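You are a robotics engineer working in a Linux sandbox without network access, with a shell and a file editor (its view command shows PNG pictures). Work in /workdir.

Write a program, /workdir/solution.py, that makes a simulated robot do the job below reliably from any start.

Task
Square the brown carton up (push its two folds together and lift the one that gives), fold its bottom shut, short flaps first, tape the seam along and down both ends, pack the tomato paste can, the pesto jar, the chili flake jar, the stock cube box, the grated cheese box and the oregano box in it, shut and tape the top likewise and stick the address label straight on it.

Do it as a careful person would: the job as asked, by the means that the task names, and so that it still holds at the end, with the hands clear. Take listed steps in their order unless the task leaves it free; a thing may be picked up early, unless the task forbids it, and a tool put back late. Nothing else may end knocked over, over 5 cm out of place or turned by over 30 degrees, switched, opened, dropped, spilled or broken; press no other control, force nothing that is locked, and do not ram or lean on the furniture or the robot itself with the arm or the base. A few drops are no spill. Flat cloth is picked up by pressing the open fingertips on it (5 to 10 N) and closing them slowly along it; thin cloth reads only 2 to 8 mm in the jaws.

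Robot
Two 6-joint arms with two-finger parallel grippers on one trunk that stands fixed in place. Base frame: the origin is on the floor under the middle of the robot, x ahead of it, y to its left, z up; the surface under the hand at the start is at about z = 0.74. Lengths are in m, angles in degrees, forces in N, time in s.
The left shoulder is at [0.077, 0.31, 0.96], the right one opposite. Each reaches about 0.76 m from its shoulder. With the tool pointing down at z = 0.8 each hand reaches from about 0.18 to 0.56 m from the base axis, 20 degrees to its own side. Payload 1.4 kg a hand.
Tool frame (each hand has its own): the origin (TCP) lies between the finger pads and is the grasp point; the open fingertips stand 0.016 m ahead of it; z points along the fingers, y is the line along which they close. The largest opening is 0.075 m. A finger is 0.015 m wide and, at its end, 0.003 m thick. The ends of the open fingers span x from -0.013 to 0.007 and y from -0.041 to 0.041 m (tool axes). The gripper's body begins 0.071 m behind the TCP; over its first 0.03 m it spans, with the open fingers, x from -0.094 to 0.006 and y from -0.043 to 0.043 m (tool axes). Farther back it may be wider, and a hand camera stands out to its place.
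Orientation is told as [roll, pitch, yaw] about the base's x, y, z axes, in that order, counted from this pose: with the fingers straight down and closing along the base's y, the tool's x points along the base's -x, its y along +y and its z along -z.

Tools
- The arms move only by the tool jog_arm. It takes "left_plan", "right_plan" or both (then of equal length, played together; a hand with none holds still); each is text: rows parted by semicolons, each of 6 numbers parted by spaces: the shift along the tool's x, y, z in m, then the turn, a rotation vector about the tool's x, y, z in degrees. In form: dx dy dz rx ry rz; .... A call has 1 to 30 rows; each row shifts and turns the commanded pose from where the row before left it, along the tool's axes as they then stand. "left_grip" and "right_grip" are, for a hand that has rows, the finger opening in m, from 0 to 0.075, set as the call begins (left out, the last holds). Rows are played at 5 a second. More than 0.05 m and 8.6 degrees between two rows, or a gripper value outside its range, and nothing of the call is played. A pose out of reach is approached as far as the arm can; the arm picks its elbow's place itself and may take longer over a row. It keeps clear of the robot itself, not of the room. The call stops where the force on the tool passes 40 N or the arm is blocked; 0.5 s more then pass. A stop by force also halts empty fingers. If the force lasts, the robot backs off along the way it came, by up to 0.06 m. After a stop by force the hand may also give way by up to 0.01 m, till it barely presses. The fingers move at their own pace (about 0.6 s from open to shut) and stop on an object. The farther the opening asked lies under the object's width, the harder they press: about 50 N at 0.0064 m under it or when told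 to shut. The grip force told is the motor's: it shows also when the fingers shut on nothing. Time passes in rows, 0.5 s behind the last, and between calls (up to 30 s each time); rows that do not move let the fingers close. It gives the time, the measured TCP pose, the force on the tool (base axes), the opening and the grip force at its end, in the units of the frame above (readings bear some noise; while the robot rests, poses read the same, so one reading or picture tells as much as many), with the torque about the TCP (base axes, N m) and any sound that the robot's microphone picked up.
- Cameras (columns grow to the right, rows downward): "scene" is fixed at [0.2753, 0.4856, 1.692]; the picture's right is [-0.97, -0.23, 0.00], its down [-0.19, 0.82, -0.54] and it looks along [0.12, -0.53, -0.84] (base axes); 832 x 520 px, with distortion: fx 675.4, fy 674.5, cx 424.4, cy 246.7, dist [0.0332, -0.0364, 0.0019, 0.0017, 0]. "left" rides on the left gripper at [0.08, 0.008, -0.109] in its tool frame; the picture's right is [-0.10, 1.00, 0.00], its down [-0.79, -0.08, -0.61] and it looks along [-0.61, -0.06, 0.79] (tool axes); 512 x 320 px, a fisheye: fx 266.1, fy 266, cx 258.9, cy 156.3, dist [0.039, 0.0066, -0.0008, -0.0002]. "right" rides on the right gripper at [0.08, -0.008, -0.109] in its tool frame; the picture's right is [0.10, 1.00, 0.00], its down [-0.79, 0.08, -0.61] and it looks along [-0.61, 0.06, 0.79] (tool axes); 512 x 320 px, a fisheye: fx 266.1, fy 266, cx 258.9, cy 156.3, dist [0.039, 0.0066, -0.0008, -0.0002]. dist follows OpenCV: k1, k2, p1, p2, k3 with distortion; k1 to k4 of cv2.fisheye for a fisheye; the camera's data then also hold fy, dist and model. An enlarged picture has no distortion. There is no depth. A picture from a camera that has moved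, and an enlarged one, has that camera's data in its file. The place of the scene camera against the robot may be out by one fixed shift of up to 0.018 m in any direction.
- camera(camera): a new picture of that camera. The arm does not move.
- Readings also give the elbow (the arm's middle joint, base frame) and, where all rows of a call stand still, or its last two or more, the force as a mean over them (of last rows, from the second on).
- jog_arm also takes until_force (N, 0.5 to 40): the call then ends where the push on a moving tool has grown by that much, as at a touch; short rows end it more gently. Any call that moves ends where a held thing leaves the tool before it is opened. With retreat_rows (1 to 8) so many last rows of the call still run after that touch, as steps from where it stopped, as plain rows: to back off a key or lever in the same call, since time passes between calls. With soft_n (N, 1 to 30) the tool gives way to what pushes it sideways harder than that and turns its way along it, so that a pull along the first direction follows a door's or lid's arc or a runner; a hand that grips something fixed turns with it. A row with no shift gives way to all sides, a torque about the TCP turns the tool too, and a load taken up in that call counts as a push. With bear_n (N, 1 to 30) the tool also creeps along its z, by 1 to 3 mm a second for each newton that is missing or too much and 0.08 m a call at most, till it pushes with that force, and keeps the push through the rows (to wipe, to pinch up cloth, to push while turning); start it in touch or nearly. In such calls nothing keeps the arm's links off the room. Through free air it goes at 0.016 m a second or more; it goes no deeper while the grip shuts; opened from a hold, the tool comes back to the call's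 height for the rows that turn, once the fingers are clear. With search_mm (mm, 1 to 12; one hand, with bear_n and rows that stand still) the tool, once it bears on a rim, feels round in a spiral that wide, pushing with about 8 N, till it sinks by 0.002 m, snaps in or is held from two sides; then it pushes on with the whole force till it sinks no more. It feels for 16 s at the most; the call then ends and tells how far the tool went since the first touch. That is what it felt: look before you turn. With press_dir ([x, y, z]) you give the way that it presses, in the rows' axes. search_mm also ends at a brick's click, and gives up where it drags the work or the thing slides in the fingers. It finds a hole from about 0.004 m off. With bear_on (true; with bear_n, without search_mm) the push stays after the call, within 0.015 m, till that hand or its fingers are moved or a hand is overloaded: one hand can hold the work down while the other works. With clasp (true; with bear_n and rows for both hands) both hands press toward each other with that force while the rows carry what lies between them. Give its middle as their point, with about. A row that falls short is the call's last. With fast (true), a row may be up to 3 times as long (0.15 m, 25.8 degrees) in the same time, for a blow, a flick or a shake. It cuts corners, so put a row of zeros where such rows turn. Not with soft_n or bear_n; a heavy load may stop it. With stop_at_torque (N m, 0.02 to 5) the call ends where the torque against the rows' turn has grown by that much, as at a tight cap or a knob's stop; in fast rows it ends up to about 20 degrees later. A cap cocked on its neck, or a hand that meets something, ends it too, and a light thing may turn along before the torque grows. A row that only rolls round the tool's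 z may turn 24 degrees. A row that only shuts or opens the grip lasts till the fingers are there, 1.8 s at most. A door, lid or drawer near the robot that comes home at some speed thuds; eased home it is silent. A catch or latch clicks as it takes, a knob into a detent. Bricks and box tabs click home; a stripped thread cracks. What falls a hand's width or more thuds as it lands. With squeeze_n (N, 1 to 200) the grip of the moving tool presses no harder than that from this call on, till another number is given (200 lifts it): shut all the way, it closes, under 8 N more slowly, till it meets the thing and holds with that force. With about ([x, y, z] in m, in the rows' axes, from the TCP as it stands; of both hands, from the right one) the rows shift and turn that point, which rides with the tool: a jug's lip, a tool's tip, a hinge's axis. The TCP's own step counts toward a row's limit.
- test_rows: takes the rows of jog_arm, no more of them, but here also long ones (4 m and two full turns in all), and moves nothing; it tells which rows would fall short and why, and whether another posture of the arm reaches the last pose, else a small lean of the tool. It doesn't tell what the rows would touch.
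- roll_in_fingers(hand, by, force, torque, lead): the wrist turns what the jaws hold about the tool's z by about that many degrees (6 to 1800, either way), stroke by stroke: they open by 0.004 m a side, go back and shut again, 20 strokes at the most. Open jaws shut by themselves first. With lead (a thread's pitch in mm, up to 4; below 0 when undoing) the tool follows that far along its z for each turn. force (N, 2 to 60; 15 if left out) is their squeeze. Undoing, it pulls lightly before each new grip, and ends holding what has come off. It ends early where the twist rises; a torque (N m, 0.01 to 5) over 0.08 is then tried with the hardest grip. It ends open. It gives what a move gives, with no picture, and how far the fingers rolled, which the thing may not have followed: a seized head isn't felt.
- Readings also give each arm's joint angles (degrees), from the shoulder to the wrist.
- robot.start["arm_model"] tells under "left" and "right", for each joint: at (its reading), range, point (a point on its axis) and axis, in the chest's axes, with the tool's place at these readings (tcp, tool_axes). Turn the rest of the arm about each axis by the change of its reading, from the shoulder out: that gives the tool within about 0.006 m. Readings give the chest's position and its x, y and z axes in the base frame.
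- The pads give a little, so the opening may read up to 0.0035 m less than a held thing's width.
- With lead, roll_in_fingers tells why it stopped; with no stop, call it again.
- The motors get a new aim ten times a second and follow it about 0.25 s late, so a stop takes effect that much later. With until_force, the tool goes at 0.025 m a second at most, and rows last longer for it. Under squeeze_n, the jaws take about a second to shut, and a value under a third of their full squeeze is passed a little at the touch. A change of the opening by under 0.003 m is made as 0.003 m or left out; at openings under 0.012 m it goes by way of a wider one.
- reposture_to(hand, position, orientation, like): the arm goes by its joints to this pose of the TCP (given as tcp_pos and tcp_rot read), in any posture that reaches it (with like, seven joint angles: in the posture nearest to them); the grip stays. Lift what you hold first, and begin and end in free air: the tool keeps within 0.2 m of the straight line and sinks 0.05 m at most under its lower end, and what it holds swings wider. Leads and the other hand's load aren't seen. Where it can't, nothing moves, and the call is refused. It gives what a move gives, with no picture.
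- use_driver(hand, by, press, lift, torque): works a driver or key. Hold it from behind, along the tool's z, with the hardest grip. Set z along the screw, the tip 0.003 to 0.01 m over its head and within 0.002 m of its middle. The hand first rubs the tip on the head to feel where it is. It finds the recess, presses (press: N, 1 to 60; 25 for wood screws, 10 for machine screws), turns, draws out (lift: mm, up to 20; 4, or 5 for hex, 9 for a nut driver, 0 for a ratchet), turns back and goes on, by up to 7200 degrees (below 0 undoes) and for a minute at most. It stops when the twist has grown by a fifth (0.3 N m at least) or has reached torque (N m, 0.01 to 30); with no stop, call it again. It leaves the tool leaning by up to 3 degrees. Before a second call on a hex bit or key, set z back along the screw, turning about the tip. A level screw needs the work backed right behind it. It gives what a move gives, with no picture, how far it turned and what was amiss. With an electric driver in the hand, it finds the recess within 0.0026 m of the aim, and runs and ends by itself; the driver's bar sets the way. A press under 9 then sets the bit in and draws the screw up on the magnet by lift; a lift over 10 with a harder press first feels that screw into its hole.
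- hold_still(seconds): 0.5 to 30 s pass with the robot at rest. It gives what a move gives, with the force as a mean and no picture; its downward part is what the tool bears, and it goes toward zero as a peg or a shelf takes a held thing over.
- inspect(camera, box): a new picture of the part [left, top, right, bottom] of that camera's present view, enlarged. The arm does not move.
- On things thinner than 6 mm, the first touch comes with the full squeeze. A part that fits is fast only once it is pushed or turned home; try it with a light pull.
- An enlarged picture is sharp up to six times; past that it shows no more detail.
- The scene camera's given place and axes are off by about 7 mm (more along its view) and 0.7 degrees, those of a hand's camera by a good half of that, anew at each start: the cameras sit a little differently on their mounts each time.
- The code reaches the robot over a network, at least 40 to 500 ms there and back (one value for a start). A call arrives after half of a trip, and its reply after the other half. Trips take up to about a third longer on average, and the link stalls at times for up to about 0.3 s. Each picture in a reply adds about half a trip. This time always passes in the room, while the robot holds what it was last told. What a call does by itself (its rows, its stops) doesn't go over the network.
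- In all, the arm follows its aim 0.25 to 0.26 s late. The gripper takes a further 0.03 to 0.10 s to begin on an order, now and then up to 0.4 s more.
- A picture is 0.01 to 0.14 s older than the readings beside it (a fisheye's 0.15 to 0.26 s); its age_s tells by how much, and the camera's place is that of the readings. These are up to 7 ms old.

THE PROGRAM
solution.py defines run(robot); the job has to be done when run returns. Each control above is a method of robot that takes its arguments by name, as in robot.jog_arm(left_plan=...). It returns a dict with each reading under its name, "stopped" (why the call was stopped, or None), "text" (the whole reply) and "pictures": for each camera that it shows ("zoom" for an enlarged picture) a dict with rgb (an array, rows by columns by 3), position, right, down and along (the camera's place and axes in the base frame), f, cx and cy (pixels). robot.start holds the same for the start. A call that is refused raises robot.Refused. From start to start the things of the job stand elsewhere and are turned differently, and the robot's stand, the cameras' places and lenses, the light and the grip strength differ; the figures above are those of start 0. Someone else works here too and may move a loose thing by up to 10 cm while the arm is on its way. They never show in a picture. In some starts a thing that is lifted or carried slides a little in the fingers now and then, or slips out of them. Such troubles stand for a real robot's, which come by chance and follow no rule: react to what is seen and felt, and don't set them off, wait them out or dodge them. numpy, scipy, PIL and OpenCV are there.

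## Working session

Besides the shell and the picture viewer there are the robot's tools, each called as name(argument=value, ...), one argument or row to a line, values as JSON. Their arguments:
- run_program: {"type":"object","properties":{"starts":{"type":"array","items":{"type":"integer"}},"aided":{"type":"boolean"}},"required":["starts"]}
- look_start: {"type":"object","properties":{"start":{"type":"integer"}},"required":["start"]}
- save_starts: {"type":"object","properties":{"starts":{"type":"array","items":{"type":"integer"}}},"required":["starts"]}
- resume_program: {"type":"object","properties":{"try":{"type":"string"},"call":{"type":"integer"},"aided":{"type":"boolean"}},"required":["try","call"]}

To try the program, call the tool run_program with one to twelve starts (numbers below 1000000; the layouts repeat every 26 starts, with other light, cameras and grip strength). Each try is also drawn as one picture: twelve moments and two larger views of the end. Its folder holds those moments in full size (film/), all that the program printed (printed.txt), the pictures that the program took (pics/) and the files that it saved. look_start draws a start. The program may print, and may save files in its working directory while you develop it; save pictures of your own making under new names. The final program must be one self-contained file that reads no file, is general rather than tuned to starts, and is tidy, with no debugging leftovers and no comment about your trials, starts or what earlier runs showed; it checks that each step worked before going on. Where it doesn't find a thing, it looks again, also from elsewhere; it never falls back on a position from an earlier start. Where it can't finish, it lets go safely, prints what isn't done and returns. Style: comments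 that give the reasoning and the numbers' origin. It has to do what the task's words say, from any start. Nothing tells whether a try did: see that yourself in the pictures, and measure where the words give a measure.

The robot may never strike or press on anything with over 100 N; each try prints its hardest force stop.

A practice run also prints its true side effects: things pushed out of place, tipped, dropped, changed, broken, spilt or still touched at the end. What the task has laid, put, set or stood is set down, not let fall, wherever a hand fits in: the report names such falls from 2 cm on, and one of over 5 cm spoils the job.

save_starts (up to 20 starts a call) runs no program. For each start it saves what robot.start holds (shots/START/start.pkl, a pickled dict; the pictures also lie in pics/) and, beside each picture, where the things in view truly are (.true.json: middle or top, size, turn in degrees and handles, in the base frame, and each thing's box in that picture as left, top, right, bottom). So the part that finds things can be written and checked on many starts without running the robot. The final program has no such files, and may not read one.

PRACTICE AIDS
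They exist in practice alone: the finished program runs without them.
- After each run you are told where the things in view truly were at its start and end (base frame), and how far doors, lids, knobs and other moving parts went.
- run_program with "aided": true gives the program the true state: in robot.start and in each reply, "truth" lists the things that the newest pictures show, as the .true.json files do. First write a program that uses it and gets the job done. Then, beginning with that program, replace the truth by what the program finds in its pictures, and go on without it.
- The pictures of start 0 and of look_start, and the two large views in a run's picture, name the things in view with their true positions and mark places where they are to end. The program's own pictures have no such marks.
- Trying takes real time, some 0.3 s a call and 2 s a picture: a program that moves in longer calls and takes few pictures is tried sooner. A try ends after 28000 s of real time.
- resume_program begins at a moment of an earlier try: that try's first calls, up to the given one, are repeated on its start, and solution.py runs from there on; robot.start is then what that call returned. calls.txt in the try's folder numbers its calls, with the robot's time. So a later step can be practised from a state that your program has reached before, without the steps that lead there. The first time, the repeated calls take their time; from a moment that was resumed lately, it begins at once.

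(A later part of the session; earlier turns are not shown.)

View /workdir/tmp/m.png

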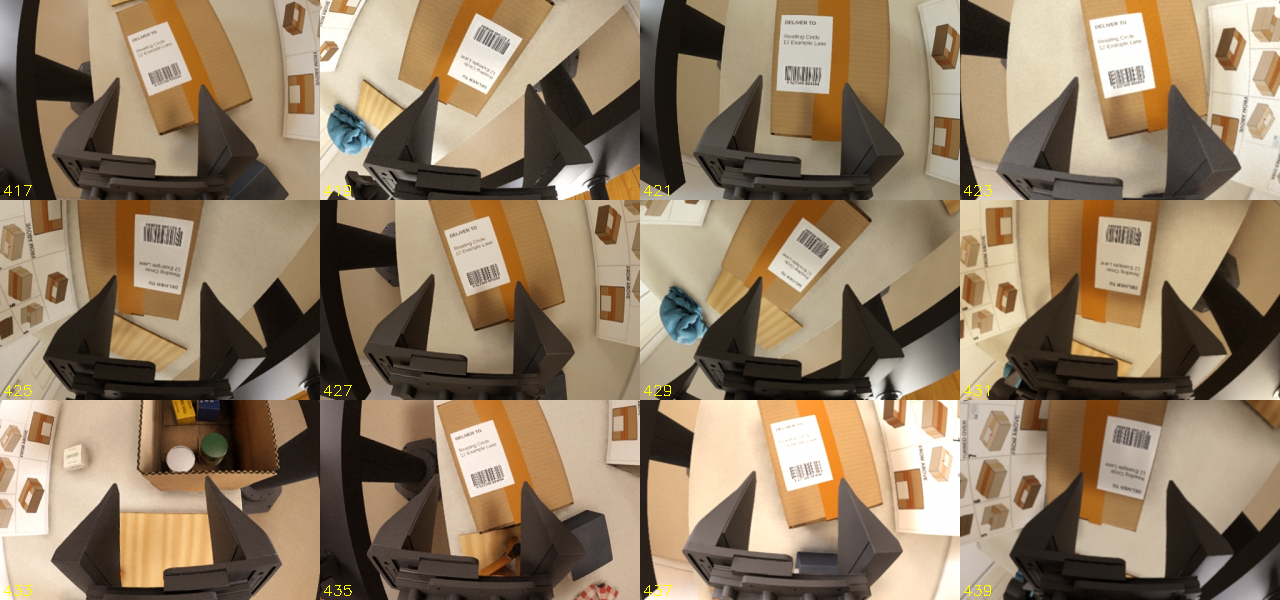

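```bash
cd /workdir && sed -n '1,/^def put/p' src/pack.py | cut -c1-135; sed -n '/^def make_room/,$p' src/pack.py | cut -c1-135
```

```text
def grip_on(solid, azimuth, lean, offset=0.0, depth=0.005):
    T, half = solid
    R = rot(Z, azimuth)
    return pose(T[:3, 3] + (half[2] - depth) * Z + offset * R[:, 0], R @ rot(Y, lean) @ np.diag([1.0, -1.0, -1.0]))


def grips_on(solid, leans, offset=0.0, every=180, depth=0.005):
    return [grip_on(solid, yaw_of(solid[0]) + a, lean, offset, depth) for a in range(0, 360, every if solid[1][1] else 15)
            for lean in leans]


def plain_grips(name):
    def grips(solid):
        if rolls(name, solid[1]):
            return grips_on(solid, range(-20, 41, 10), depth=solid[1][2] - 0.004)
        return grips_on(solid, range(-20, 46, 5), 0.004, 90)

    return grips


def grips_to_right(solid):
    """Grips on a lying can or jar, from the side of its lid, with which the hand clears the table both now and upright."""
    return [grip_on(solid, yaw_of(solid[0]) + 180 * (lean < 0), lean, math.copysign(0.014, lean), solid[1][2] - 0.002)
            for lean in (50, 46, 42, -26, -31)]


def slot(carton, name, half, change=(0, 0, 0, 0)):
    """The thing in its slot, and the tool's pose on it."""
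    along, across, yaw, lean, offset = GOODS[name][2]
    Q = rot(Z, carton.place[2] + 90)
    yaw += carton.place[2] + 90 + change[2]
    solid = pose(vec(*carton.place[:2], FLOOR + half[2]) + Q @ vec(along / 1000 + change[0], across / 1000 + change[1], 0),
                 rot(Z, yaw)), half
    return solid, grip_on(solid, yaw, lean + change[3], offset / 1000)


def width_in(solid, T):
    """What the jaws of a tool at T close on."""
    F, half = solid
    return 2 * half[0] if half[1] == 0 else 2 * np.abs(T[:3, 1] @ F[:3, :3]) @ half


def in_the_way(job, *but):
    """All that a hand has to keep clear of, but the things named and what they stand on."""
    return TRUNK + job.others(*but, 'goods board') + [panel for i, panel in enumerate(job.carton.panels)
                                                      if i % 3 != 1] + contents(job)


def best_grip(job, solid, grips, *but):
    """Cost and pose of the grip that has most room for the open fingers and for the joints; over 1 is too tight."""
    arm, solids, best = job.arms[LEFT], in_the_way(job, *but), (np.inf, None)

    def effort(T):
        # With under 5 mm to spare on each side, a finger may come down on the thing and tip it.
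        return strain(arm, T) + strain(arm, shifted(T, 0.02 * Z)) + math.exp((width_in(solid, T) - 0.068) / 0.003)

    for cost, T in sorted(((effort(T), T) for T in grips), key=first):
        if cost < best[0]:
            best = min(best, (cost + crowding(arm_balls(LEFT, T, gap_for(job, solid, T)), solids), T), key=first)
    return best


def gap_for(job, solid, T):
    return min(OPEN, width_in(solid, T) + (0.012 if in_carton(job, solid[0]) else 0.022))


def take(job, name, T):
    """Grip a thing with the tool at T and lift it, unless a last look shows that it has been moved."""
    bot, arm, solid, solids = job.bot, job.arms[LEFT], job.things[name], in_the_way(job, name)
    width, gap, deep = width_in(solid, T), gap_for(job, solid, T), in_carton(job, solid[0])
    # Coming along its fingers, the hand has the thing in full view.
    down = way_up(arm, T, gap, None, solids + [TABLE_TOP], 0.2 if deep else 0.07, 0 if deep else 0.8)[::-1]
    bot.travel({LEFT: down[0]}, job.everything() + contents(job), {LEFT: gap}, rest=2)
    seen = glance([bot.picture(LEFT)], name, solid, 0.007)
    if seen is None:
        job.doubt(name, solid[0])
    else:
        down = [shifted(F, (seen - solid[0])[:3, 3] / 2) for F in down]
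    bot.move({LEFT: down[:-4]})
    bot.steer({LEFT: [Key(F) for F in down[-4:]]})
    if arm.miss()[2] > 0.009:
        bot.move({LEFT: down[::-1]})
        raise Trouble('the hand has come down on something beside the %s' % name)
    bot.move({LEFT: [arm.goal]}, {LEFT: 0.0}, rest=5, squeeze_n=25)
    trace('note', job, 'grip', 1000 * (arm.gap - width), 1000 * arm.miss())  #D
    if not arm.holds(width):
        bot.move({LEFT: [arm.goal]}, {LEFT: gap}, rest=4)
        bot.move({LEFT: down[::-1]})
        raise Trouble('the fingers did not close on the %s' % name)
    arm.load, arm.weight = carried(skin(solid), inv(T)), (1.0, apply(inv(T), solid[0][:3, 3]))
    job.taken, job.fall = (name, T), None
    bot.move({LEFT: way_up(arm, down[-1], width, arm.load, solids + [TABLE_TOP], 0.2 if deep else 0.09)[1:]})


def put(job, name, solid, T, check=None):
def make_room(job, name, wanted):
    """Move the other goods that are most in the hand's way, two at most, if that makes the grip much easier."""
    solid, others = job.things[name], [other for other in GOODS if other != name and other in job.things]
    grips = wanted(solid) + plain_grips(name)(solid)
    cost = best_grip(job, solid, grips, name)[0]
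    for count in (1, 2) * bool(cost > 1.1):
        ways = [(*best_grip(job, solid, grips, name, *some), some) for some in itertools.combinations(others, count)]
        eased_cost, T, some = min(ways, key=first, default=(cost, None, ()))
        if eased_cost < min(cost - 0.4, 1.8):
            for other in sorted(some, key=lambda other: grip_cost(job, other)):
                restage(job, other, plain_grips(other), plain_grips(other), arm_balls(LEFT, T, OPEN))
            return


def make_ready(job, name, wanted):
    """Have the thing stand upright where the hand can take it with one of the wanted grips."""
    make_room(job, name, wanted)
    if rolls(name, job.things[name][1]):
        if grip_cost(job, name, grips_to_right) > 1.0:
            restage(job, name, plain_grips(name), grips_to_right)
        restage(job, name, grips_to_right, wanted)
    if grip_cost(job, name, wanted) > 1.0:
        restage(job, name, plain_grips(name), wanted)


def free_slot(job, name, half):
    """How to change the thing's slot so that the hand has most room there; by much only if something fell into it."""
    arm, carton, solids = job.arms[LEFT], job.carton, in_the_way(job, name)
    later = [slot(carton, other, half_of(other))[0] for other in GOODS if other != name and other not in job.packed]

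    def cost(change):
        there, T = slot(carton, name, half, change)
        return (crowding(arm_balls(LEFT, T, width_in(there, T) + 0.006, carried(skin(there), inv(T))), solids)
                + strain(arm, T)
                + sum(min(crowding(skin(there), [other]), 2) for other in later))

    def bettered(start):
        return start + least(lambda step: cost(start + step), (0.004, 0.004, 5, 4))

    change = bettered(np.zeros(4))
    trace('note', job, 'slot', cost(change))  #D
    if cost(change) > 4:
        along, across, yaw, lean, _ = GOODS[name][2]
        tries = CHANCE.uniform(-1, 1, (1500, 4)) * (0.09, 0.055, 35, 35) - (along / 1000, across / 1000, yaw, lean)
        change = min([change] + [bettered(bettered(start)) for start in sorted(tries, key=cost)[:6]], key=cost)
        trace('note', job, 'other slot', cost(change), change)  #D
    return change


def pack_next(job, carton):
    """Pack the next of the goods.  The carton has to stand where the left hand reaches all slots still empty."""
    bot, todo = job.bot, [name for name in GOODS if name not in job.packed]
    # Above the slot the hand may lean a little more to gain reach.
    yield min(job.arms[LEFT].margin(shifted(slot(carton, name, half_of(name))[1], h * Z)) + 80 * h for name in todo
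              for h in (0, 0.045)) / 5
    yield
    name = todo[0]
    half = half_of(name) if half_of(name)[1] == 0 else job.things[name][1]

    def wanted(solid):
        return grips_on(solid, [GOODS[name][2][3] + change[3]], GOODS[name][2][4] / 1000)

    def still_there():
        views = [bot.picture(LEFT)]
        _, share, seen = fit_carton(views, job.carton, 0.01, 1.0)
        trace('over', job, views, share, seen)  #D
        shift, turn = np.linalg.norm(seen.middle - job.carton.middle), abs(seen.place[2] - job.carton.place[2])
        return share > 0.45 and shift < 0.012 and turn < 3

    job.park(RIGHT)
    # What has fallen into the carton is taken up again and set down properly, unless no hand fits in there.
    if not in_carton(job, job.things[name][0]) or grip_cost(job, name) <= 2:
        change = free_slot(job, name, half)
        make_ready(job, name, wanted)
        take(job, name, best_grip(job, job.things[name], wanted(job.things[name]), name)[1])
        if not put(job, name, *slot(job.carton, name, half, change), still_there):
            job.look_at_carton()
            job.park(RIGHT)
            put(job, name, *slot(job.carton, name, half, change))
    there = job.things[name]
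    seen = glance(job.look(LEFT, skin(there)[2::3, :3], distance=0.3), name, there, 0.02)
    job.packed[name] = inv(job.carton.T) @ (there[0] if seen is None else seen), there[1]
    del job.things[name]
    job.taken = job.fall = None


def pack(job, liked):
    if not job.goods_seen:
        look_at_goods(job)
    job.goods_seen = False
    job.do(pack_next, liked)
    job.goods_seen = True
```

```bash
cd /workdir; md5sum solution.py tmp/final_151.py; wc -l solution.py; python3 -m py_compile solution.py && echo compiled; grep -n -i -E "open\(|pickle|truth|imwrite|\.save\(|np\.load|#D|start [0-9]|trial|earlier run|practice" solution.py | head -20
```

```text
fac0c7ea3fac590707ff353ff1c59877  solution.py
fac0c7ea3fac590707ff353ff1c59877  tmp/final_151.py
3357 solution.py
compiled
917:        def is_open(q):
```

```bash
cd /workdir; sed -n 1,60p solution.py; echo ...; tail -90 solution.py
```

```text
"""Square up a flat carton, tape its bottom, pack six goods, tape its top and stick the address label on.

The arms are soft and their readings some degrees out, so the program first calibrates both against the flat
carton's outline, and aims each move beyond its goal by what the expected forces bend the joints.  Every step is
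planned for the carton as it was last seen; if the arms cannot do it there, they slide the carton to where they
can.  After each step the hand cameras check what came of it, and a step that has failed is tried anew.

The parts, in order: geometry and kinematics, cameras, models and their fit to pictures, moving the arms,
finding things, planning, and then the steps themselves; stages() at the end lists them.
Lengths are in m, angles in degrees, forces in N.  A pose is a 4 by 4 matrix.  A solid is a pose with half sizes,
a cylinder if the second of them is 0.  A ball is x, y, z and a radius.
"""
import functools
import itertools
import math

import cv2
import numpy as np
from scipy.optimize import least_squares, minimize
from scipy.spatial.distance import cdist
from scipy.spatial.transform import Rotation

X, Y, Z = np.eye(3)
DOWN = np.diag([-1.0, 1.0, -1.0])      # tool axes with the fingers straight down
HANDS = ('left', 'right')
LEFT, RIGHT = HANDS
SIDE = {LEFT: 1.0, RIGHT: -1.0}
OTHER = {LEFT: RIGHT, RIGHT: LEFT}
CHANCE = np.random.default_rng(0)     # for all searches by chance, so that a second one goes other ways
ORIENTATIONS = Rotation.random(16000, random_state=0).as_matrix()


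def vec(*a):
    return np.array(a, float)


def first(items):
    return items[0]


def unit(v):
    v = np.asarray(v, float)
    return v / np.linalg.norm(v, axis=-1, keepdims=True)


def rot(axis, deg):
    return from_rotvec(unit(axis) * deg)


def rotvec(R):
    return np.degrees(cv2.Rodrigues(np.ascontiguousarray(R))[0][:, 0])


def from_rotvec(v):
    return cv2.Rodrigues(np.radians(np.asarray(v, float)))[0]


def wrap(deg, period=360.0):
    return (deg + period / 2) % period - period / 2

...
        return lambda: job.carton.turns == turns

    def folded(walls, end, angle):
        return lambda: min(job.carton.angle(wall, end) for wall in walls) > angle

    def lane(x):
        return [(x, job.carton.place[1], 0)]

    def by_the_goods():
        return [(job.table_edge + 0.06, 0.05, 0)]

    return [
        ('find the things', lambda: 'clutter' not in job.things, lambda: survey(job)),
        ('open the carton', lambda: job.carton.shear > 45, lambda: job.do(opening, lane(0.5))),
        ('stand it bottom up', rests(1), lambda: turn_on(job, [(0.42, -0.06, 0)])),
        ('square it', lambda: abs(job.carton.shear - 90) < 7, lambda: job.do(twist_square, [(0.42, -0.06, 0)])),
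        # The short flaps have to spring back to about level, or the long ones would jam on them.
        ('fold the short bottom flaps', folded(SHORT, BOTTOM, 78),
         lambda: job.do(fold, [(0.42, -0.06, 0)], SHORT, BOTTOM, 147)),
        ('fold the long bottom flaps', folded(LONG, BOTTOM, 42),
         lambda: job.do(fold, [(0.45, -0.11, 36)], LONG, BOTTOM, 90)),
        ('tape the bottom', lambda: is_sealed(job, BOTTOM),
         lambda: seal(job, BOTTOM, [(0.47, -0.12, 30), (0.46, -0.11, 10), (0.48, -0.07, 38)])),
        ('lay it on its back', rests(2), lambda: turn_on(job, lane(0.52))),
        ('stand it on its bottom', rests(3), lambda: turn_on(job, by_the_goods())),
        *(('pack the ' + name, lambda name=name: name in job.packed, lambda: pack(job, by_the_goods())) for name in GOODS),
        ('fold the short top flaps', folded(SHORT, TOP, 55), lambda: job.do(fold, [(0.42, -0.06, 22)], SHORT, TOP, 107)),
        ('fold the long top flaps', folded(LONG, TOP, 42), lambda: job.do(close_top, [(0.44, -0.06, 26)])),
        ('tape the top', lambda: is_sealed(job, TOP), lambda: seal(job, TOP, [(0.5, -0.135, 8), (0.535, -0.08, 18)])),
        ('put the tape gun back', lambda: job.gun_home is None, lambda: return_gun(job)),
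        ('stick the label on', lambda: job.label_skew is not None, lambda: label_carton(job, [(0.48, -0.1, 0)]))]


def empty_hands(job):
    """Put what a hand still carries back where it was taken, and the gun also if it has fallen."""
    if job.arms[LEFT].weight:
        name, T = job.taken
        put(job, name, job.things[name], T)
    if job.arms[RIGHT].weight:
        lay_gun_back(job)
    if job.gun_astray is not None:
        retrieve_gun(job)


def tried(job, action):
    """The action's result, or None after a mishap.  A ValueError comes from a fit that had nothing to go on."""
    try:
        return bool(action())
    except (Trouble, job.bot.robot.Refused, ValueError) as trouble:
        print('Backing off:', trouble)
        return None


def accomplish(job, done, attempt):
    """Try a step till it is seen to be done; after a mishap get clear and see how the carton stands."""
    def one_try():
        if outcome is None:
            job.withdraw()
            if 'clutter' not in job.things:
                job.look_at_carton()
        empty_hands(job)
        if done():
            return True
        attempt()
        empty_hands(job)
        return done()

    outcome, job.setbacks = False, []
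    for _ in range(7):
        outcome = tried(job, one_try)
        if outcome:
            return True
        if job.carton:
            job.setbacks.append(job.carton.place)
    return False


def run(robot):
    job = Job(robot)
    todo = stages(job)
    while todo and accomplish(job, *todo[0][1:]):
        del todo[0]
    if todo:
        tried(job, job.withdraw)
        tried(job, lambda: empty_hands(job))
    tried(job, lambda: job.park(*HANDS))
    if todo:
        print('Not done:', ', '.join(name for name, _, _ in todo))
    else:
        print('All done; the label lies %.0f degrees off straight.' % job.label_skew)
```

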